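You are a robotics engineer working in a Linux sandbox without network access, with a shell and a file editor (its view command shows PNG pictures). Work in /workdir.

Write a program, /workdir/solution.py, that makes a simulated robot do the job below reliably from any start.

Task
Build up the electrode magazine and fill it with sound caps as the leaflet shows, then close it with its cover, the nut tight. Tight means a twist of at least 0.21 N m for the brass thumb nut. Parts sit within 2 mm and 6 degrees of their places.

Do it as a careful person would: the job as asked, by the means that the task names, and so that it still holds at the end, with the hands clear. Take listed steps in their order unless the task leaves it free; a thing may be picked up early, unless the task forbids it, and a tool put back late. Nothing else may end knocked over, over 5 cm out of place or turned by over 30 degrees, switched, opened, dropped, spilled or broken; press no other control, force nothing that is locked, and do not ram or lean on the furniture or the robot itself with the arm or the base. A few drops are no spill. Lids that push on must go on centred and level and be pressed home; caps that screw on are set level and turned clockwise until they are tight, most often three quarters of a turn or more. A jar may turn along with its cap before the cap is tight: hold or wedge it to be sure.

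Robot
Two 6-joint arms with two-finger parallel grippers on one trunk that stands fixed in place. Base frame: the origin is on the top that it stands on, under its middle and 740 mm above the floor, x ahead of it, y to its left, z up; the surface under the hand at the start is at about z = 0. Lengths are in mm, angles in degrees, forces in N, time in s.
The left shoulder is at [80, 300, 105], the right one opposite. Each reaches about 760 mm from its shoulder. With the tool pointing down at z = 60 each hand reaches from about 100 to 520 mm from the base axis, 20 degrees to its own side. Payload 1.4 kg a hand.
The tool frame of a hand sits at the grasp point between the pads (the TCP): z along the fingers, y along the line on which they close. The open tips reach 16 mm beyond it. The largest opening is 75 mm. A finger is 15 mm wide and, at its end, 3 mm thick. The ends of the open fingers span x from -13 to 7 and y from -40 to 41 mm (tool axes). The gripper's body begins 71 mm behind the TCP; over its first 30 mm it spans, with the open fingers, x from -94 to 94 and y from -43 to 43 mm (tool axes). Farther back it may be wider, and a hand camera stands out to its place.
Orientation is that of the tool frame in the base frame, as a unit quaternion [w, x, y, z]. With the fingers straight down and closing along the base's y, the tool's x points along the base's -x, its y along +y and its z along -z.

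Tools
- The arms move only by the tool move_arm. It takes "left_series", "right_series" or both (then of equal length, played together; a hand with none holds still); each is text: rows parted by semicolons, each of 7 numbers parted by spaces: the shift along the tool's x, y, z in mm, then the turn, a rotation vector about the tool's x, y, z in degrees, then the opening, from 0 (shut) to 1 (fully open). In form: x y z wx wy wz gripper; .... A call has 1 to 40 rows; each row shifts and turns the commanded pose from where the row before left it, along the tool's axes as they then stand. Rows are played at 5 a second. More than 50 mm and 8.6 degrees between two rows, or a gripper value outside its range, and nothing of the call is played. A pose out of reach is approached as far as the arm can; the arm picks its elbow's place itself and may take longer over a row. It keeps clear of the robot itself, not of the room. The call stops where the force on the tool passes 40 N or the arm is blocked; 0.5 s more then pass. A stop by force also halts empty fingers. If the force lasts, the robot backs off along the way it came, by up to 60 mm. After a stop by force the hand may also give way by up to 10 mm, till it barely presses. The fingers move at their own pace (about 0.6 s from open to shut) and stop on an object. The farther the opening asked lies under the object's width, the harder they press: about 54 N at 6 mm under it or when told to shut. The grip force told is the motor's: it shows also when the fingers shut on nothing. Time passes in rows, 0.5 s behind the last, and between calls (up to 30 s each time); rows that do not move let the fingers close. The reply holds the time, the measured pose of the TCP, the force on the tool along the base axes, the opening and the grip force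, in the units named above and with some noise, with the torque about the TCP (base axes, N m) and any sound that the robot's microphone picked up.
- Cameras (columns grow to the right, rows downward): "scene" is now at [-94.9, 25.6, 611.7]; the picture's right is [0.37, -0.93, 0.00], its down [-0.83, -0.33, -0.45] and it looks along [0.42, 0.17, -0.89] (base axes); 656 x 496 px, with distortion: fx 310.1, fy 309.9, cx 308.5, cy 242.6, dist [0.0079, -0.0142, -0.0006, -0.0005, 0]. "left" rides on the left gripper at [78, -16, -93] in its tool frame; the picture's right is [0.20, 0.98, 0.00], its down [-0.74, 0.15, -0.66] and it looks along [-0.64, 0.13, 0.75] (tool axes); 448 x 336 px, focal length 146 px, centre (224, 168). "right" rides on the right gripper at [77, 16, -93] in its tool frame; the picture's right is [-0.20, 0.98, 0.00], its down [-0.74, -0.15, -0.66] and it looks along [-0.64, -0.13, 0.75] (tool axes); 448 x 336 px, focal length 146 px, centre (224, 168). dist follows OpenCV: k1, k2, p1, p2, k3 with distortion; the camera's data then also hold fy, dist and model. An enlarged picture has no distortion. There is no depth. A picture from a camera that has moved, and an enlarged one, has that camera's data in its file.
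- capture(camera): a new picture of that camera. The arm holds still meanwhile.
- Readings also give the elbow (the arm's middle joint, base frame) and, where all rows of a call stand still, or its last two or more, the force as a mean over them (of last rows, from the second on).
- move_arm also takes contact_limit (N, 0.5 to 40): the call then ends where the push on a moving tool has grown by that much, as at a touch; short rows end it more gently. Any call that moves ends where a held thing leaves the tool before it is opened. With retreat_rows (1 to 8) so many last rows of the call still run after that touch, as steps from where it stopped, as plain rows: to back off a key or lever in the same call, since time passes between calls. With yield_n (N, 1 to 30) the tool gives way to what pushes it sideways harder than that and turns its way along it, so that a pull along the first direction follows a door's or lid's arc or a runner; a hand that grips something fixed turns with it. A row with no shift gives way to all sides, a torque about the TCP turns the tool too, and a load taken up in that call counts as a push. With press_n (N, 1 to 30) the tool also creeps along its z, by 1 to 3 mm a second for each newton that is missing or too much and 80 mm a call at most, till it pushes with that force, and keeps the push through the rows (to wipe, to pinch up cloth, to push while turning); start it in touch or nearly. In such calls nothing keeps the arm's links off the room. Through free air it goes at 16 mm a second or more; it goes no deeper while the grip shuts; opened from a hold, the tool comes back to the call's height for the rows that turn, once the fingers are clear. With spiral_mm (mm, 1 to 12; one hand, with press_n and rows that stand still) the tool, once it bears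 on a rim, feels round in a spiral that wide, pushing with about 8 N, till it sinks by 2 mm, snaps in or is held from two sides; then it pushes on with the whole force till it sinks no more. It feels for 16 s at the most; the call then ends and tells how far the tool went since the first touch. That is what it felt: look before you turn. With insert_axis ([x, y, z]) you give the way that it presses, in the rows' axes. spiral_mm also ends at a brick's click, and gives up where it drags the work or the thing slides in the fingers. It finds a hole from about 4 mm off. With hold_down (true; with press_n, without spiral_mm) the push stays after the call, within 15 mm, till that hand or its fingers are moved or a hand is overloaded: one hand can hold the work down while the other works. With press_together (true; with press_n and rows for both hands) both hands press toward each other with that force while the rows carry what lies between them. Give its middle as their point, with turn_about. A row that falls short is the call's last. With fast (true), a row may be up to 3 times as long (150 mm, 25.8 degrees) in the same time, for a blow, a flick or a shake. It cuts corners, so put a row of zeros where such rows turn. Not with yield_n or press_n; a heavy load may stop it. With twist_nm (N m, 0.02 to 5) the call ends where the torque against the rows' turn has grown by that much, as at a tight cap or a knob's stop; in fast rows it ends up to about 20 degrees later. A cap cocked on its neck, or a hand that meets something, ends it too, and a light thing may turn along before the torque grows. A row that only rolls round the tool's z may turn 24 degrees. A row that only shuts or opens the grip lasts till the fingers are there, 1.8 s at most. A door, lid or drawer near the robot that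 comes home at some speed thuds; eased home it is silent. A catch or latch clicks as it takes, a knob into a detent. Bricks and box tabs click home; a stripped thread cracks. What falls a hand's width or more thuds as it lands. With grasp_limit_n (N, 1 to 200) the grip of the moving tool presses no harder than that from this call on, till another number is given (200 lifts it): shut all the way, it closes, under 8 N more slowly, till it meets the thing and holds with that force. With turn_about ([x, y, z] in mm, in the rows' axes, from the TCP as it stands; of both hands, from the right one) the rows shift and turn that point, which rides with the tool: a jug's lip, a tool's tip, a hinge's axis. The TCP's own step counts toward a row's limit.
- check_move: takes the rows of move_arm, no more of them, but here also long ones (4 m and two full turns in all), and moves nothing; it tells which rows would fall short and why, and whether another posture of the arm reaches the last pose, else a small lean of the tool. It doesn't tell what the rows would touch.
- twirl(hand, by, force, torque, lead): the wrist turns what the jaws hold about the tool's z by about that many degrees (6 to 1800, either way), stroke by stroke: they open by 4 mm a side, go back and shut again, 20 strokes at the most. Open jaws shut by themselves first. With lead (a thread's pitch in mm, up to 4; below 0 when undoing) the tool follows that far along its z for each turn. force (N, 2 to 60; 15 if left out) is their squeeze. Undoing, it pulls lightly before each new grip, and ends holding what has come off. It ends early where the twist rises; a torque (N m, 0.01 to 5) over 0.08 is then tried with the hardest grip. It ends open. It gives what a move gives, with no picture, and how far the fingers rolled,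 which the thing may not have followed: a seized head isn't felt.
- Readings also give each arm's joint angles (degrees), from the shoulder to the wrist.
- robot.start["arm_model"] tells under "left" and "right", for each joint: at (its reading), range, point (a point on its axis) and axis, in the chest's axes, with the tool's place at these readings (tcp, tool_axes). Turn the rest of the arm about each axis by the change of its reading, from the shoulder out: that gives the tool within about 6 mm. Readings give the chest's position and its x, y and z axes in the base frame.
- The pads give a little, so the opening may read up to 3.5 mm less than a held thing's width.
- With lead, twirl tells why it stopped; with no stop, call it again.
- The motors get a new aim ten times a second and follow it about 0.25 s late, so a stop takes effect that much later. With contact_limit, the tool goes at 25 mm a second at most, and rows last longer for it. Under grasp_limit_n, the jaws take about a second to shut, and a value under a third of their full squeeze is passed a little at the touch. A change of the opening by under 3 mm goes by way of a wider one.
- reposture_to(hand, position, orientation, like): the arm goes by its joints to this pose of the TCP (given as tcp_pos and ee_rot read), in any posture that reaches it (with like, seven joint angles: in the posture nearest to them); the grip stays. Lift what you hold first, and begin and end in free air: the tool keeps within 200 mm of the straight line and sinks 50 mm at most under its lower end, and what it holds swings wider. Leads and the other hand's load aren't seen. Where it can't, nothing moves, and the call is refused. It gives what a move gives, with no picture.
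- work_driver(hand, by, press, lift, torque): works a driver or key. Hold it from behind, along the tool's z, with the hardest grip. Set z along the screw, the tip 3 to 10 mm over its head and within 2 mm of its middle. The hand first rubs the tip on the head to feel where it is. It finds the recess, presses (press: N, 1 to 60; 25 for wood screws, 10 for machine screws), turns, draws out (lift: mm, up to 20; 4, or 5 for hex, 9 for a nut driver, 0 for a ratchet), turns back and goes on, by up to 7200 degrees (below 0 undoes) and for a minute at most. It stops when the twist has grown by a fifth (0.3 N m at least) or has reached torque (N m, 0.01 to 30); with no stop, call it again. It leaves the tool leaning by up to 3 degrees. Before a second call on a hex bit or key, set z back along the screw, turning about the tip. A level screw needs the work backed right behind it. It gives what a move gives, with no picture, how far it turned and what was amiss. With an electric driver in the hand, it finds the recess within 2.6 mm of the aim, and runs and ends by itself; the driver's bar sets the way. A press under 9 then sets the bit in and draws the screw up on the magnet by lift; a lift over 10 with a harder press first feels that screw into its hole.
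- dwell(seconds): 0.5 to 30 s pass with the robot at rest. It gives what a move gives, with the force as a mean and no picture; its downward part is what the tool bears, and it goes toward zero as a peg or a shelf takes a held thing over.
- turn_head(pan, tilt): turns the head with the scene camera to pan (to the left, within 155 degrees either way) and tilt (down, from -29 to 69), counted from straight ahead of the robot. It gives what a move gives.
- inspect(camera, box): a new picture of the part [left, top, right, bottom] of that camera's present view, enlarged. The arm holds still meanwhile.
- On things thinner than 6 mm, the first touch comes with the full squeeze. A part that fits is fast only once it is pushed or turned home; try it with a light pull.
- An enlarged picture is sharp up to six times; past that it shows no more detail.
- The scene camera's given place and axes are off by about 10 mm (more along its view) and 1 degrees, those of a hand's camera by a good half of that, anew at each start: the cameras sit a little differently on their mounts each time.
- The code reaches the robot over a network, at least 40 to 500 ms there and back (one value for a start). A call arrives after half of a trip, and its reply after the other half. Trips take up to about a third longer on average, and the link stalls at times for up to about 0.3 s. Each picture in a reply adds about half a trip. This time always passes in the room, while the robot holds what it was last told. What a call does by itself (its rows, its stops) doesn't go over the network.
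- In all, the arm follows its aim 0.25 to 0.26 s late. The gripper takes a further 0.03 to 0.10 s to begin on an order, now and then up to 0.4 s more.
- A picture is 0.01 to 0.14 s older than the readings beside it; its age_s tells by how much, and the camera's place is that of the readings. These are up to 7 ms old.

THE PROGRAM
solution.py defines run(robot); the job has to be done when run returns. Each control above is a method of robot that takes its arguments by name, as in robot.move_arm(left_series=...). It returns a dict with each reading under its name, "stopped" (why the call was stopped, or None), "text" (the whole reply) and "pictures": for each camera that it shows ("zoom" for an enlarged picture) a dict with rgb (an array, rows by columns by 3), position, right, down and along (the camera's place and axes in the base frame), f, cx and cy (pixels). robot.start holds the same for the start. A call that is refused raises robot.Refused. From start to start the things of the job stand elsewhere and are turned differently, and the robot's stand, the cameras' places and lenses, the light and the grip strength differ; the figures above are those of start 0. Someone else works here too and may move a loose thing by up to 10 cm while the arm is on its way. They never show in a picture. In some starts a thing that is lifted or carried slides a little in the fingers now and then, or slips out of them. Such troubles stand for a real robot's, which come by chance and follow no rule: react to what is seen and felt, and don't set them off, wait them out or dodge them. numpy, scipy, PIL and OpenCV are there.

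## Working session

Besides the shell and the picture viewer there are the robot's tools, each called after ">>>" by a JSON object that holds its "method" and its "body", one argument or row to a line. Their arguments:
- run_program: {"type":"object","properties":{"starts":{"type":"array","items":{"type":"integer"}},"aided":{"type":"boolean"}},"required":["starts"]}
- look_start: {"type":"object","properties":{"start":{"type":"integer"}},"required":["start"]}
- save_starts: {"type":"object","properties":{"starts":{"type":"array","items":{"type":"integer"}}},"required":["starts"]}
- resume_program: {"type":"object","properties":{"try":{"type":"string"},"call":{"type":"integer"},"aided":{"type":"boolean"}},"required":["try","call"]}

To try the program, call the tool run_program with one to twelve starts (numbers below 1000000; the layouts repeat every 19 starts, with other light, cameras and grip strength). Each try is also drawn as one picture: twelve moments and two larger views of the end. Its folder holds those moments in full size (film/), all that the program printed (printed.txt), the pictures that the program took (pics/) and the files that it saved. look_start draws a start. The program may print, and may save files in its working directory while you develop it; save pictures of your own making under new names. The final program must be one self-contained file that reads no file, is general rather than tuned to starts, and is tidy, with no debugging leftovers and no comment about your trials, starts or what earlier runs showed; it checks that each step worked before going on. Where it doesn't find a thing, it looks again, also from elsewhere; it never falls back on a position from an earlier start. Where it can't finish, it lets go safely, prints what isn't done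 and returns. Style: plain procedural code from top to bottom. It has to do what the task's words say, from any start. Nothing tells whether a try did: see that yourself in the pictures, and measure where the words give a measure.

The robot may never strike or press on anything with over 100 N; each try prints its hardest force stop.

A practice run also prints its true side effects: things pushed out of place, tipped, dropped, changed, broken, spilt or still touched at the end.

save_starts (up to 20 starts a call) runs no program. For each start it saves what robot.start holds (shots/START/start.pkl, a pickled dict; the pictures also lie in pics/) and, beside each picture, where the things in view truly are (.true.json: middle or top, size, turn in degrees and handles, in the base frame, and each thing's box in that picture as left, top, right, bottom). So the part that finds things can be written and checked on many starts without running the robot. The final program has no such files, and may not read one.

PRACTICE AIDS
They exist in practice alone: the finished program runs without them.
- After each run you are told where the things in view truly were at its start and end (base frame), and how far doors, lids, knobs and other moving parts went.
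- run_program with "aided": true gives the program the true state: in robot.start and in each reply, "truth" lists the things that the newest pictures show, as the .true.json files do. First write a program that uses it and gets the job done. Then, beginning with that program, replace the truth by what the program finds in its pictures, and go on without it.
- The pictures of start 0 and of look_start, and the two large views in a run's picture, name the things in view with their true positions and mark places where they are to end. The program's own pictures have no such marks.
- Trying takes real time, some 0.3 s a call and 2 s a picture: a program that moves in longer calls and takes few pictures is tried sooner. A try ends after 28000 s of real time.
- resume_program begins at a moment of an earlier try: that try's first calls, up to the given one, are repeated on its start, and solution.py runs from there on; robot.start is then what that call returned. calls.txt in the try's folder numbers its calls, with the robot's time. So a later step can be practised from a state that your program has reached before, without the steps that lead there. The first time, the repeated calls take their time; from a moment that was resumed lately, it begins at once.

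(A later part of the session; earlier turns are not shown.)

```bash
cd /workdir && sed -n 1595,2080p solution.py
```

```text
        thing.pose = fit.found
    else:
        unsettle(job, hand)
    return fit


def look_at_held(job, hand, doubt=1.0):
    """Measure how the held part sits before the hand's camera. Its distance is a mean of all looks since it slid."""
    arm, hold = job.arms[hand], hold_of(job, hand)
    kind = arm.part.kind
    view = look(job, hand, np.vstack(body_points(kind, tool_pose(job, hand) @ hold)), 6)
    spread = spread_about(hold, shift(*PAD), np.array([1.3, 0.5, 1.3, 0.7, 2.5, 0.7]) * doubt)
    fits = search(view, lambda eye: outline_of(kind, eye), [(arm.seen, spread, 0)])
    if not fits or fits[0].support < 0.3:
        return None
    before, arm.seen = arm.seen[:3, 3], fits[0].pose.copy()
    scale = length(before) / length(arm.seen[:3, 3])
    arm.looks = arm.looks + 1 if length(scale * arm.seen[:3, 3] - before) < 0.8 else 1
    arm.seen[:3, 3] *= scale + (1 - scale) / arm.looks
    return fits[0]


def is_holding(job, hand):
    arm = job.arms[hand]
    return -4.5 < arm.opening - WIDTH[arm.part.kind] < 5


def move_tool(job, hand, pose, rises, opening=None, stride=15.0):
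    """Move through a tool pose raised by each of some heights."""
    path = [exact_joints(job, hand, lifted(hand, pose, rise)) for rise in rises]
    return joint_room(np.array(path)).min() > -2 * DEG and follow(job, hand, path, opening, stride, 2, True)


def back_off(job, hand):
    """Take the hand straight up, or up by the shoulder where its joints don't allow that."""
    return (move_tool(job, hand, tool_pose(job, hand), (12, 25, HOVER))
            or follow(job, hand, [raised_joints(hand, job.arms[hand].q, HOVER)], stride=15.0))


def approach(job, hand, thing, grasp, opening, slack):
    """Bring the hand to a tool pose at a part, or at most slack above. Tells 'there', 'moved' (plan anew) or 'lost'."""
    planned = thing.pose

    def tool():
        twist = heading(thing.pose[:3, 2]) - heading(planned[:3, 2]) if is_lying(planned) else 0.0
        return shift(*place(thing.pose, [10 * UP])[0]) @ turn(2, twist) @ shift(*-place(planned, [10 * UP])[0]) @ grasp

    def miss():
        return (place(tool_pose(job, hand), [PAD]) - place(tool(), [PAD]))[0]

    resync(job, hand)
    if not travel(job, hand, rough_joints(job, hand, lifted(hand, grasp, HOVER)), opening and opening + 8,
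                  [rough_joints(job, hand, lifted(hand, grasp, 1.5))]):
        job.failed_grasps.append((grasp, 20 if job.arms[hand].lost else 8))
        if job.arms[hand].lost:
            back_off(job, hand)
        return "moved"
    seen = look_at_part(job, hand, thing, 6)
    if not seen:
        note(job, job.robot.dwell(seconds=1))
        seen = look_at_part(job, hand, thing, 9)
    if seen and (np.abs(planned - thing.pose)[:3, 2].max() > 0.3 or length((planned - thing.pose)[:3, 3]) > 12):
        return "moved"
    for rises in ((30, 16), (6,)):
        if seen and move_tool(job, hand, tool(), rises, opening):
            seen = look_at_part(job, hand, thing, 2) or look_at_part(job, hand, thing, 4)
    for attempt in range(2 if seen and miss()[2] < 25 else 0):
        if attempt and miss()[2] < 3:
            follow(job, hand, [raised_joints(hand, job.arms[hand].q, 7 - miss()[2])], stride=10.0)
        target = place(tool(), [PAD])[0]
        aim(job, hand, PAD, target, 1.5, 2)
        lower(job, hand, PAD, target[2])
        if not look_at_part(job, hand, thing, 2) or np.all(np.abs(miss()) < [2.5, 2.5, slack - 1.5]):
            break
    if seen and length(miss()[:2]) < 4.5 and miss()[2] < slack:
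        return "there"
    job.failed_grasps.append((grasp, 20))
    back_off(job, hand)
    if seen:
        return "moved"
    job.empty_spots.append((planned[:3, 3], thing.kind))
    thing.misses += 1
    return "lost"


def draw_nearer(job, hand, thing):
    """Pull a hooked or pinched part a little way toward the shoulder, where there is most room for it.

    The soft arm is sent below its place, so that the hook stays in, or the lower finger stays on the top.
    """
    radius, start, pinched = STEPS[thing.kind][0][0], tool_pose(job, hand), is_pinched(thing)
    foot = np.append(middle(thing)[:2], job.floor[cells(middle(thing))])
    headings = heading(SHOULDER[hand] - foot) + DEG * np.array([0, -20, 20, -40, 40])
    pulls = place(turn(2, headings), np.outer(np.linspace(0, 80 if pinched else 55, 6), [1, 0, 0]))
    gaps = np.minimum(clearance(job, foot + pulls[:, 1:], radius),
                      clearance(job, (start @ MOUNT[hand])[:3, 3] - 10 * UP + pulls[:, 1:], 16))
    pull = pulls[np.argmax(np.minimum(gaps, 20 if pinched else 10))]
    sink = start[2, 3] - foot[2] + 4 if pinched else 12
    path = [raised_joints(hand, exact_joints(job, hand, shift(*step) @ start), -sink) for step in pull]
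    follow(job, hand, [raised_joints(hand, job.arms[hand].q, -sink)], stride=6.0, rest=2)
    follow(job, hand, [], 0.0, rest=6, grasp_limit_n=PINCH_GRIP if pinched else FULL_GRIP)
    pulled = follow(job, hand, path[1:], stride=6.0, rest=2)
    follow(job, hand, [], pinched * FULL_OPENING / 2, rest=2, grasp_limit_n=FULL_GRIP)
    follow(job, hand, [raised_joints(hand, job.arms[hand].q, rise) for rise in (20, HOVER)], FULL_OPENING / 2, 15.0, 2)
    thing.pose, thing.relays = shift(*pull[-1]) @ thing.pose, thing.relays + 1
    return pulled and look_at_part(job, hand, thing, 9)


def grip(job, hand, thing):
    """Shut the fingers on a part, lift it and see that it came along."""
    arm = job.arms[hand]
    arm.part, arm.taken_at, arm.looks = thing, tool_pose(job, hand), 1
    hold = squared_hold(np.linalg.inv(arm.taken_at) @ thing.pose, thing.kind)
    arm.seen = np.linalg.inv(camera_mount(job, hand)) @ hold
    follow(job, hand, [], 0.0, rest=2)
    if not is_holding(job, hand):
        job.failed_grasps.append((arm.taken_at, 15))
        let_go(job, hand, GRASP_GAP)
        return False
    job.loose = [other for other in job.loose if other is not thing]
    return back_off(job, hand) and is_holding(job, hand) and look_at_held(job, hand, 1.5)


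def let_go(job, hand, gap=RELEASE_GAP):
    arm = job.arms[hand]
    follow(job, hand, [], WIDTH[arm.part.kind] + gap, rest=2)
    arm.part = None
    return back_off(job, hand)


def set_down(job, hand):
    """Set the held part on a free place from where it is easier to take, or else back where it was."""
    arm = job.arms[hand]
    thing, hold = arm.part, hold_of(job, hand)
    goals, costs = relay_options(job, hand, thing, hold, free_spots(job, thing))
    for goal in [goals[index] for index in np.argsort(costs)[:18:3] if costs[index] < np.inf] + [None]:
        tool = arm.taken_at if goal is None else goal @ np.linalg.inv(hold)
        if not is_holding(job, hand):
            break
        above = rough_joints(job, hand, lifted(hand, tool, HOVER))
        if not travel(job, hand, above, onward=[rough_joints(job, hand, tool)]):
            continue
        if goal is not None:
            look_at_held(job, hand)
            tool = shift(*(goal - tool @ hold_of(job, hand))[:3, 3]) @ tool
        height = place(tool, [PAD])[0, 2] - 1.5
        if move_tool(job, hand, tool, (20, 8, 2)) and (lower(job, hand, PAD, height) < 8 or goal is None):
            if goal is not None:
                thing.pose = goal if is_lying(goal) else shift(*goal[:2, 3]) @ turn(2, heading(goal[:3, 0]))
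            thing.relays, thing.misses, thing.eye = thing.relays + 1, 0, middle(thing) + 500 * UP
            job.loose.append(thing)
            return let_go(job, hand)
        back_off(job, hand)
    return False


def held_offset(job, hand, seat):
    """Where the foot of the held part is, in the frame of a seat."""
    return (np.linalg.inv(seat) @ tool_pose(job, hand) @ hold_of(job, hand))[:3, 3]


def line_up(job, hand, goal_of, tolerance):
    """Bring the held part over the mouth of its seat, so that the shoulder alone can lower it in."""
    arm = job.arms[hand]
    entry = ENTRY[arm.part.kind]

    def tool(rise):
        return goal_of() @ shift(z=rise) @ np.linalg.inv(hold_of(job, hand))

    for _ in range(4):
        above = rough_joints(job, hand, lifted(hand, tool(entry), 20))
        if not travel(job, hand, above, onward=[rough_joints(job, hand, tool(2))]):
            return False
        if not (look_at_magazine(job, hand) and (look_at_held(job, hand) or look_at_held(job, hand, 3))):
            unsettle(job, hand)
            continue
        mouth = exact_joints(job, hand, tool(entry - 2))
        if joint_room(mouth) < -2 * DEG or not follow(job, hand, [raised_joints(hand, mouth, rise) for rise in (16, 8)],
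                                                      stride=15, rest=2, learn=True):
            return False
        for _ in range(3):
            seen = look_at_magazine(job, hand)
            miss = aim(job, hand, hold_of(job, hand)[:3, 3], place(goal_of(), [(entry - 2) * UP])[0], tolerance)
            if miss < 1.6 * tolerance:
                break
        planned = hold_of(job, hand)
        if (seen and miss < 3 * tolerance and look_at_held(job, hand)
                and length((hold_of(job, hand) - planned)[:3, 3]) < 0.8):
            return True
    return False


def put_in(job, hand, goal_of):
    """Lower the held part into its seat, still holding it. It is in if it gets down far enough."""
    kind = job.arms[hand].part.kind
    small = kind in RING_KINDS
    for _ in range(4):
        if not line_up(job, hand, goal_of, 0.7 if small else 1.0):
            return False
        lower(job, hand, hold_of(job, hand)[:3, 3], goal_of()[2, 3] + ENTRY[kind] - 8)
        look_at_magazine(job, hand)
        if not small and held_offset(job, hand, goal_of())[2] < ENTRY[kind] - 4:
            tool = goal_of() @ np.linalg.inv(hold_of(job, hand))
            move_tool(job, hand, tool, np.linspace(ENTRY[kind] - 10, 0, 4), stride=9)
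            lower(job, hand, hold_of(job, hand)[:3, 3], goal_of()[2, 3])
            look_at_magazine(job, hand)
            look_at_held(job, hand)
        if not is_holding(job, hand):
            return False
        height = held_offset(job, hand, goal_of())[2]
        if height < (6.3 if small else 3.0):
            return True
        move_tool(job, hand, tool_pose(job, hand), np.linspace(5, ENTRY[kind] + 15 - height, 3))
    return False


def is_seen_seated(job, hand, kind, seat):
    """Whether the hand's camera shows a part of a kind in a seat."""
    def outline(eye):
        rows = outline_of(kind, eye)
        return rows[rows[:, 2] > 9] if kind in RING_KINDS else rows

    view = look(job, hand, np.vstack(body_points(kind, seat)), 10)
    tilt = 1 if kind in RING_KINDS else 0.2
    spread = spread_about(seat, seat, [0.6, 0.6, 0.6, tilt, tilt, 0.8])
    return find(job, view, kind, [(seat, spread)], 0.5 if kind == "red" else 0.33, outline=outline, tries=500)


def look_from_elsewhere(job, hand, kind, seat):
    """Whether a part of a kind shows in a seat from any of three other viewpoints."""
    q, costs = viewpoints(job, hand, seat[:3, 3], (200, 170, 260))
    for goal in q[np.argsort(costs)[:24:8]]:
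        if (travel(job, hand, goal, FULL_OPENING) and look_at_magazine(job, hand)
                and is_seen_seated(job, hand, kind, seat)):
            return True
    return False


# ---------------------------------------------------------------------------------------------
# Screwing on the nut
# ---------------------------------------------------------------------------------------------

NUT_HOLD = shift(z=16 + GRIP_HEIGHT["nut"]) @ turn(1, np.pi)
NUT_SEAT = DISH_FLOOR + 41
TIGHT, FREE_TWIST = 0.21, 0.12  # N m; the second is what the wrist's own friction shows


def nut_pose(job, yaw, height):
    return job.fixed["housing"] @ shift(z=height) @ turn(2, yaw)


def stroke_yaws(job, hand):
    """The longest run of headings through which the hand can turn the nut clockwise."""
    yaws = -DEG * np.arange(0, 720, 10)
    tools = nut_pose(job, yaws, NUT_SEAT) @ np.linalg.inv(NUT_HOLD)
    possible = np.isfinite(pose_costs(job, hand, tools, WIDTH["nut"] + 16, (2, 15)))
    return yaws[largest_part(possible & (np.abs(rough_joints(job, hand, tools)[:, 5]) < 105 * DEG))]


def turn_hand(job, hand, yaws, height, hold, stride=5.0):
    path = [exact_joints(job, hand, nut_pose(job, yaw, height) @ np.linalg.inv(hold)) for yaw in yaws]
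    return follow(job, hand, path, stride=stride, rest=2)


def turn_nut(job, hand, yaws, height, twists):
    """Turn the held nut through a stroke, bit by bit. Returns False where the twist outgrows the earlier ones."""
    for index in range(1, len(yaws), 2):
        if not turn_hand(job, hand, yaws[index:index + 2], height, hold_of(job, hand)):
            return False
        twists.append(job.arms[hand].twist)
        if twists[-1] > np.median(twists) + 0.2:
            return False
    return True


def nut_height(job, hand):
    """Height of the held nut's foot above the work top, or None if it isn't seen on the spindle."""
    if look_at_magazine(job, hand) and look_at_held(job, hand):
        offset = held_offset(job, hand, job.fixed["housing"])
        if length(offset[:2]) < 3:
            return offset[2]
    return None


def start_thread(job, hand, yaws):
    """Set the nut on the spindle and turn it, lightly pressed, until it holds against a pull."""
    for _ in range(5):
        if not line_up(job, hand, lambda: nut_pose(job, yaws[0], NUT_SEAT), 0.5):
            return False
        lower(job, hand, hold_of(job, hand)[:3, 3], SPINDLE_TOP - 5)
        height = nut_height(job, hand)
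        if height and height < SPINDLE_TOP - 0.5:
            turn_nut(job, hand, yaws, height - 6, [1.5 * FREE_TWIST] * 3)
        yaw = heading((np.linalg.inv(job.fixed["housing"]) @ tool_pose(job, hand) @ hold_of(job, hand))[:3, 0])
        turn_hand(job, hand, [yaw], SPINDLE_TOP + 5, hold_of(job, hand))
        height = nut_height(job, hand)
        if height and height < SPINDLE_TOP - 2:
            return turn_hand(job, hand, [yaw], height, hold_of(job, hand))
    return False


def regrip_nut(job, hand, yaws, height, force):
    """Open the fingers, turn them back to the start of a stroke and shut them on the nut again."""
    arm = job.arms[hand]
    done = [heading((np.linalg.inv(nut_pose(job, yaw, 0)) @ tool_pose(job, hand) @ NUT_HOLD)[:3, 0]) for yaw in yaws]
    follow(job, hand, [], WIDTH["nut"] + 18, rest=2)
    part, arm.part = arm.part, None
    resync(job, hand)
    turn_hand(job, hand, yaws[np.argmin(np.abs(done))::-1], height + 1, NUT_HOLD, 15.0)
    look_at_magazine(job, hand)
    aim(job, hand, NUT_HOLD[:3, 3], nut_pose(job, 0, height)[:3, 3], 1.5, 2)
    lower(job, hand, NUT_HOLD[:3, 3], height + 0.5)
    follow(job, hand, [], 0.0, rest=4, grasp_limit_n=force)
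    arm.part = part
    arm.seen = np.linalg.inv(tool_pose(job, hand) @ camera_mount(job, hand)) @ nut_pose(job, yaws[0], height)
    return is_holding(job, hand)


def twist_felt(job, hand):
    """The twist that the hand puts on what it holds, as a mean of some readings."""
    twists = []
    for _ in range(2):
        note(job, job.robot.dwell(seconds=0.5))
        twists.append(job.arms[hand].twist)
    return np.mean(twists)


def tighten(job, hand, yaws, height, free):
    """Turn the nut on in small steps. Returns the most twist beyond that of the free nut."""
    most = 0.0
    for angle in np.arange(2, 25, 2):
        turn_hand(job, hand, [yaws[0] - angle * DEG], height - 1, hold_of(job, hand))
        most = max(most, twist_felt(job, hand) - free)
        if most > 1.8 * TIGHT or (angle > 10 and most < 0.1):
            break
    return most


def run_down(job, hand, yaws):
    """Run the started nut down stroke by stroke. Returns its twist if it ends on the cover and tight, else None."""
    height, twists, rounds = nut_height(job, hand) or SPINDLE_TOP - 5, [FREE_TWIST] * 3, 0
    for _ in range(400 // len(yaws)):
        if not regrip_nut(job, hand, yaws, height, RUNNING_GRIP):
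            continue
        if turn_nut(job, hand, yaws, height - 1, twists):
            height = nut_height(job, hand) or height
        elif regrip_nut(job, hand, yaws, height, FULL_GRIP):
            twist = tighten(job, hand, yaws, height, np.median(twists))
            height = nut_height(job, hand) or height
            rounds += twist > 0.1
            if twist > 1.8 * TIGHT or rounds == 3:
                return twist if twist > 1.2 * TIGHT and height < NUT_SEAT + 2 else None
    return None


# ---------------------------------------------------------------------------------------------
# The job, step by step
# ---------------------------------------------------------------------------------------------

ORDER = {"carrier": "cap carrier", "red": "red end stop", "copper": "copper cap", "silver": "silver cap",
         "cover": "clear cover", "nut": "thumb nut"}
MOST_STEPS, MOST_SETBACKS = 140, 14
SEAT_HEIGHT = {"carrier": DISH_FLOOR, "cover": DISH_FLOOR + 25, "nut": NUT_SEAT}


def seat_pose(job, kind, ring=None):
    if kind in SEAT_HEIGHT:
        return job.fixed["housing"] @ shift(z=SEAT_HEIGHT[kind])
    return job.fixed["carrier"] @ shift(*RING_CENTRES[ring, :2])


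def free_rings(job, kind):
    taken = [thing.ring for thing in job.seated]
    return [ring for ring, wants in enumerate(RING_KINDS) if wants == kind and ring not in taken] or [None]


def plan_for(job, thing):
    """How to move a part on: whether by dragging, and the hand, its pose and its opening. None if there is no way."""
    grasp = plan_grasp(job, thing, seat_pose(job, thing.kind, free_rings(job, thing.kind)[0]))
    plan = grasp or plan_drag(job, thing)
    return plan and (grasp is None, *plan)


def count_as_seated(job, kind, ring):
    job.seated.append(SimpleNamespace(kind=kind, ring=ring, pose=seat_pose(job, kind, ring)))
    if kind == "carrier":
        job.fixed["carrier"] = job.seated[-1].pose
        forget(job, "carrier", spread=np.diag((POSE_UNITS * [0.5, 0.5, 0.2, 0.1, 0.1, 0.8]) ** 2))
    return True


def seat_part(job, hand):
    """Put the held part in a seat, or, where the hand can't reach one, down for another grasp."""
    kind = job.arms[hand].part.kind
    hold, options = squared_hold(hold_of(job, hand), kind), []
    for ring in free_rings(job, kind):
        seat = seat_pose(job, kind, ring)
        goals, costs = seat_options(job, hand, kind, hold, seat, 5)
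        costs += failure_costs(job, goals @ np.linalg.inv(hold))
        options.append((costs.min(), ring, np.linalg.inv(seat) @ goals[np.argmin(costs)]))
    cost, ring, turned = min(options, key=lambda option: option[0])
    if cost == np.inf:
        return set_down(job, hand)
    if kind == "nut":
        yaws = stroke_yaws(job, hand)
        if len(yaws) < 5 or not start_thread(job, hand, yaws):
            return False
        job.nut_twist = run_down(job, hand, yaws) or (nut_height(job, hand) and run_down(job, hand, yaws))
    elif not put_in(job, hand, lambda: seat_pose(job, kind, ring) @ turned):
        job.failed_grasps.append((seat_pose(job, kind, ring) @ turned @ np.linalg.inv(hold), 20))
        return False
    let_go(job, hand, 18 if kind == "nut" else RELEASE_GAP)
    seat = seat_pose(job, kind, ring)
    if job.nut_twist or is_seen_seated(job, hand, kind, seat) or look_from_elsewhere(job, hand, kind, seat):
        return count_as_seated(job, kind, ring)
    job.unseen.append((kind, ring))
    return False


def next_plan(job, kind):
    """The part of a kind to take next, with its plan: one just set down, else a sure one near the magazine."""
    def rank(thing):
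        return (length((thing.pose - job.fixed["housing"])[:3, 3]) - 3000 * min(thing.support, 0.55)
                + 2000 * (thing.misses - (thing.relays > 0)))

    for thing in sorted((thing for thing in job.loose if thing.kind == kind and thing.relays < 5), key=rank):
        plan = plan_for(job, thing)
        if plan:
            return thing, plan
    return None, None


def fetch(job, kind):
    """Move one part of a kind a step on. Returns False where the work top has to be surveyed anew."""
    thing, plan = next_plan(job, kind)
    if plan is None or thing.misses:
        search_with_hands(job, kind)
        thing, plan = next_plan(job, kind)
    drag, hand, *grasp = plan or (False, nearer_hand(job))
    if not park(job, OTHER[hand]):
        return False
    if not job.arms[hand].known:
        return calibrate(job, hand)
    if plan is None or thing.misses:
        for ring in free_rings(job, kind):
            if (kind, ring) in job.unseen and look_from_elsewhere(job, hand, kind, seat_pose(job, kind, ring)):
                return count_as_seated(job, kind, ring)
    if plan is None:
        return False
    map_room(job, thing)
    outcome = approach(job, hand, thing, *grasp, 12 if drag and is_pinched(thing) else 4)
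    if outcome != "there":
        return outcome == "moved" or (thing.support < 0.45 and thing.misses == 1)
    if drag:
        return draw_nearer(job, hand, thing)
    return grip(job, hand, thing) and seat_part(job, hand)


def clear_hands(job):
    """Set down what a hand still holds, and take both arms out of the way."""
    for hand, arm in job.arms.items():
        if arm.part is not None and is_holding(job, hand):
            set_down(job, hand)
        if arm.part is not None and not is_holding(job, hand):
            arm.part = None
        park(job, hand)


def run(robot):
    job, surveyed, setbacks = new_job(robot), False, 0
    for _ in range(MOST_STEPS):
        kind = next((kind for kind in ORDER if wanted(job, kind)), None)
        if kind is None or setbacks > MOST_SETBACKS:
            break
        if not surveyed:
            clear_hands(job)
        surveyed = (surveyed or survey(job)) and fetch(job, kind)
        setbacks += not surveyed
    clear_hands(job)
    for kind in ORDER:
        if wanted(job, kind):
            print(f"Not done: {wanted(job, kind)} x {ORDER[kind]} not in place.")
    if job.nut_twist:
        print(f"The magazine is filled and closed; the nut took a twist of {job.nut_twist:.2f} N m.")
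    else:
        print("Not done: the nut is not tight.")
```

```bash
cd /workdir && head -5 runs/039_start109/calls.txt; awk '{print $1,$2,$3,$4}' runs/039_start109/calls.txt | sed -n 700,1100p | awk '{printf "%s:%s:%s ", $1, substr($2,1,4), $3} END{print ""}' | fold -w 200; ls runs/039_start109/pics | tail -5; ls runs/039_start109/film
```

```text
1 1.3 s reposture_to
2 7.8 s move_arm
3 8.6 s reposture_to
4 14.7 s move_arm
5 16.2 s turn_head
700:875.:s 701:877.:s 702:877.:s 703:879.:s 704:880.:s 705:880.:s 706:882.:s 707:883.:s 708:885.:s 709:886.:s 710:887.:s 711:889.:s 712:889.:s 713:891.:s 714:891.:s 715:894.:s 716:895.:s 717:896.:s 71
8:897.:s 719:898.:s 720:898.:s 721:899.:s 722:901.:s 723:902.:s 724:904.:s 725:904.:s 726:909.:s 727:909.:s 728:911.:s 729:912.:s 730:913.:s 731:914.:s 732:915.:s 733:917.:s 734:918.:s 735:920.:s 736:
921.:s 737:921.:s 738:923.:s 739:925.:s 740:925.:s 741:925.:s 742:933.:s 743:933.:s 744:933.:s 745:935.:s 746:935.:s 747:937.:s 748:938.:s 749:940.:s 750:941.:s 751:941.:s 752:943.:s 753:944.:s 754:94
6.:s 755:946.:s 756:948.:s 757:949.:s 758:951.:s 759:951.:s 760:952.:s 761:953.:s 762:953.:s 763:955.:s 764:955.:s 765:957.:s 766:958.:s 767:959.:s 768:961.:s 769:962.:s 770:963.:s 771:965.:s 772:965.
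:s 773:966.:s 774:968.:s 775:969.:s 776:971.:s 777:972.:s 778:974.:s 779:975.:s 780:976.:s 781:977.:s 782:978.:s 783:979.:s 784:981.:s 785:982.:s 786:983.:s 787:985.:s 788:986.:s 789:988.:s 790:988.:s
 791:989.:s 792:990.:s 793:990.:s 794:992.:s 795:992.:s 796:993.:s 797:995.:s 798:996.:s 799:998.:s 800:998.:s 801:999.:s 802:1001:s 803:1002:s 804:1004:s 805:1004:s 806:1006:s 807:1007:s 808:1009:s 8
09:1010:s 810:1011:s 811:1012:s 812:1014:s 813:1014:s 814:1016:s 815:1016:s 816:1016:s 817:1018:s 818:1018:s 819:1020:s 820:1021:s 821:1022:s 822:1024:s 823:1025:s 824:1027:s 825:1028:s 826:1030:s 827
:1030:s 828:1031:s 829:1033:s 830:1034:s 831:1035:s 832:1036:s 833:1038:s 834:1039:s 835:1041:s 836:1041:s 837:1042:s 838:1044:s 839:1045:s 840:1047:s 841:1047:s 842:1051:s 843:1051:s 844:1053:s 845:1
054:s 846:1056:s 847:1057:s 848:1058:s 849:1060:s 850:1066:s 851:1068:s 852:1068:s 853:1068:s 854:1069:s 855:1069:s 856:1069:s 857:1070:s 858:1070:s 859:1070:s 860:1070:s 861:1071:s 862:1073:s 863:107
3:s 864:1073:s 865:1074:s 866:1074:s 867:1074:s 868:1074:s 869:1075:s 870:1075:s 871:1075:s 872:1076:s 873:1086:s 874:1086:s 875:1092:s 876:1093:s 877:1095:s 878:1095:s 879:1097:s 880:1097:s 881:1098:
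s 882:1100:s 883:1101:s 884:1101:s 885:1103:s 886:1105:s 887:1105:s 888:1105:s 889:1108:s 890:1108:s 891:1109:s 892:1111:s 893:1111:s 894:1112:s 895:1114:s 896:1115:s 897:1116:s 898:1117:s 899:1119:s 
900:1119:s 901:1121:s 902:1122:s 903:1124:s 904:1124:s 905:1126:s 906:1127:s 907:1129:s 908:1130:s 909:1131:s 910:1132:s 911:1134:s 912:1134:s 913:1136:s 914:1136:s 915:1136:s 916:1138:s 917:1138:s 91
8:1140:s 919:1141:s 920:1142:s 921:1144:s 922:1145:s 923:1147:s 924:1148:s 925:1150:s 926:1150:s 927:1152:s 928:1153:s 929:1154:s 930:1154:s 931:1156:s 932:1157:s 933:1159:s 934:1159:s 935:1161:s 936:
1161:s 937:1161:s 938:1163:s 939:1163:s 940:1165:s 941:1166:s 942:1167:s 943:1169:s 944:1170:s 945:1172:s 946:1173:s 947:1175:s 948:1175:s 949:1177:s 950:1178:s 951:1179:s 952:1180:s 953:1181:s 954:11
82:s 955:1183:s 956:1185:s 957:1186:s 958:1188:s 959:1189:s 960:1191:s 961:1191:s 962:1192:s 963:1192:s 964:1193:s 965:1195:s 966:1195:s 967:1196:s 968:1198:s 969:1199:s 970:1201:s 971:1201:s 972:1203
:s 973:1204:s 974:1205:s 975:1206:s 976:1208:s 977:1209:s 978:1211:s 979:1211:s 980:1212:s 981:1214:s 982:1215:s 983:1217:s 984:1218:s 985:1220:s 986:1220:s 987:1223:s 988:1223:s 989:1225:s 990:1227:s
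 991:1228:s 992:1229:s 993:1230:s 994:1232:s 995:1240:s 996:1242:s 997:1242:s 998:1242:s 999:1243:s 1000:1243:s 1001:1243:s 1002:1244:s 1003:1244:s 1004:1244:s 1005:1244:s 1006:1245:s 1007:1247:s 1008
:1247:s 1009:1247:s 1010:1248:s 1011:1248:s 1012:1248:s 1013:1249:s 1014:1249:s 1015:1249:s 1016:1249:s 1017:1250:s 1018:1261:s 1019:1261:s 1020:1269:s 1021:1269:s 1022:1271:s 1023:1271:s 1024:1273:s 
1025:1273:s 1026:1275:s 1027:1276:s 1028:1278:s 1029:1279:s 1030:1280:s 1031:1282:s 1032:1282:s 1033:1283:s 1034:1285:s 1035:1285:s 1036:1287:s 1037:1288:s 1038:1288:s 1039:1293:s 1040:1294:s 1041:129
6:s 1042:1296:s 1043:1297:s 1044:1298:s 1045:1299:s 1046:1300:s 1047:1301:s 1048:1303:s 1049:1305:s 1050:1305:s 1051:1305:s 1052:1308:s 1053:1308:s 1054:1309:s 1055:1310:s 1056:1311:s 1057:1312:s 1058
:1313:s 1059:1315:s 1060:1316:s 1061:1317:s 1062:1319:s 1063:1319:s 1064:1321:s 1065:1322:s 1066:1324:s 1067:1324:s 1068:1326:s 1069:1327:s 1070:1329:s 1071:1330:s 1072:1331:s 1073:1332:s 1074:1334:s 
1075:1334:s 1076:1336:s 1077:1336:s 1078:1336:s 1079:1338:s 1080:1339:s 1081:1340:s 1082:1341:s 1083:1343:s 1084:1344:s 1085:1346:s 1086:1346:s 1087:1348:s 1088:1349:s 1089:1351:s 1090:1352:s 1091:135
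3:s 1092:1354:s 1093:1356:s 1094:1356:s 1095:1358:s 1096:1359:s 1097:1361:s 1098:1361:s 1099:1363:s 1100:1363:s 
994_zoom.png
995_zoom.json
995_zoom.png
997_zoom.json
997_zoom.png
00_0s.png
01_82s.png
02_179s.png
03_274s.png
04_528s.png
05_813s.png
06_1111s.png
07_1515s.png
08_2078s.png
09_2427s.png
10_2832s.png
11_3179s.png
```

```bash
cd /workdir && python - <<'E'
import re
L=[l.split() for l in open('runs/039_start109/calls.txt')]
m={'move_arm':'m','inspect':'i','check_move':'c','reposture_to':'R','dwell':'d','turn_head':'H','capture':'C'}
s=''
for l in L[660:1300]:
    n=int(l[0])
    if n%50==0: s+=f'\n[{n} {l[1]}] '
    s+=m.get(l[3],l[3])
print(s)
E
ls runs/039_start109/pics | grep -v json | sed 's/_.*\././' >/dev/null; ls runs/039_start109/pics | grep png | awk -F_ '$1>=670 && $1<=900' | sort -n | tr '\n' ' '; cat runs/039_start109/pics/997_zoom.json
```

```text
mimmmimmiRcmimimimmmmmmmimmmmmmmimmicmi
[700 875.8] imimmimmmmmmimimmmmiimmiRcmimimimmmmmimmicmiimimmm
[750 941.6] mimmmimmmcmiimimmmmmmmimmmmmmmmimmmmmmmmcmiimimmmm
[800 998.4] immmmimmmmmmmcmiimimmmmmmmmimmmmmmmmimmmmcmimmmmmm
[850 1066.3] mHiiiiiiiiiiHiiiiiiiiiiRcmimimimmmimmicmiimimmmmmm
[900 1119.7] immmimmmmmmmcmiimimmmmmmmmimmmimmmcmiimimmmmmmmmim
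[950 1178.1] mmimmmmmmmmcmiimimmmmimmmmmmmimmmmmmcmimmmmmmmHiii
[1000 1243.4] iiiiiiiHiiiiiiiiiiRcmimimimmmmmmimmimRcmimimimmimm
[1050 1305.3] icmiimimmmmmmimmmimmmmmmmcmiimimmmmmimmmmmmmimmmcm
[1100 1363.2] iimimmmmmmimmmimmmmmcmiimimmmmmmimmmimmmcmimmmmmmm
[1150 1431.4] HiiiiiiiiiiHiiiiiiiiiiRcmimimimmmmmimmmmimmicmiimi
[1200 1485.0] mmmmmmimmmmmimmmcmiimimmmmimmmimmmmmmmcmiimimmmmmm
[1250 1543.8] mmimmmimmmmmmmcmiimimmmmmmmmimmmmmmmmimmmmcmimmmmm
[1300 1609.4] m
671_zoom.png 673_zoom.png 675_zoom.png 677_zoom.png 680_zoom.png 683_zoom.png 693_zoom.png 695_zoom.png 697_zoom.png 702_zoom.png 705_zoom.png 708_zoom.png 709_zoom.png 711_zoom.png 714_zoom.png 718_zoom.png 721_zoom.png 725_zoom.png 727_zoom.png 729_zoom.png 738_zoom.png 746_zoom.png 749_zoom.png 752_zoom.png 753_zoom.png 755_zoom.png 758_zoom.png 765_zoom.png 767_zoom.png 772_zoom.png 773_zoom.png 776_zoom.png 781_zoom.png 783_zoom.png 785_zoom.png 791_zoom.png 794_zoom.png 797_zoom.png 798_zoom.png 800_zoom.png 805_zoom.png 809_zoom.png 816_zoom.png 817_zoom.png 819_zoom.png 827_zoom.png 836_zoom.png 847_zoom.png 848_zoom.png 850_zoom.png 855_zoom.png 861_zoom.png 871_zoom.png 872_zoom.png 874_zoom.png 883_zoom.png 892_zoom.png 899_zoom.png {"position": [328.8, 26.6, 196.4], "right": [-0.9812, 0.1928, -0.0027], "down": [0.1452, 0.7477, 0.6479], "along": [0.1269, 0.6354, -0.7617], "f": 360.2, "cx": 221.5, "cy": 313.2, "age_s": 0.034}
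```

```bash
cd /workdir && cat > t100.py <<'E'
import sys,os,json,re
from PIL import Image, ImageDraw
run=sys.argv[1]; a,b=int(sys.argv[2]),int(sys.argv[3]); w=int(sys.argv[4]) if len(sys.argv)>4 else 260
L=[l.split() for l in open(f'runs/{run}/calls.txt')]
ins=[int(l[0]) for l in L if l[3]=='inspect']
P=sorted([f for f in os.listdir(f'runs/{run}/pics') if f.endswith('zoom.png')],key=lambda f:int(f.split('_')[0]))
print(len(ins),len(P),ins[:5],P[:5],ins[-3:],P[-3:])
sel=[(n,f) for n,f in zip(ins,P) if a<=n<=b]
cols=1560//w
rows=(len(sel)+cols-1)//cols
im=Image.new('RGB',(cols*w,rows*w))
for k,(n,f) in enumerate(sel):
    p=Image.open(f'runs/{run}/pics/{f}').convert('RGB'); p.thumbnail((w,w))
    ImageDraw.Draw(p).text((2,2),f'{n} {f[:-9]}',fill=(255,0,0))
    im.paste(p,((k%cols)*w,(k//cols)*w))
im.save('pics/a.png')
E
python t100.py 039_start109 720 850
```

```text
859 859 [6, 7, 8, 9, 10] ['008_zoom.png', '009_zoom.png', '010_zoom.png', '011_zoom.png', '012_zoom.png'] [2487, 2490, 2493] ['2565_zoom.png', '2568_zoom.png', '2571_zoom.png']
```

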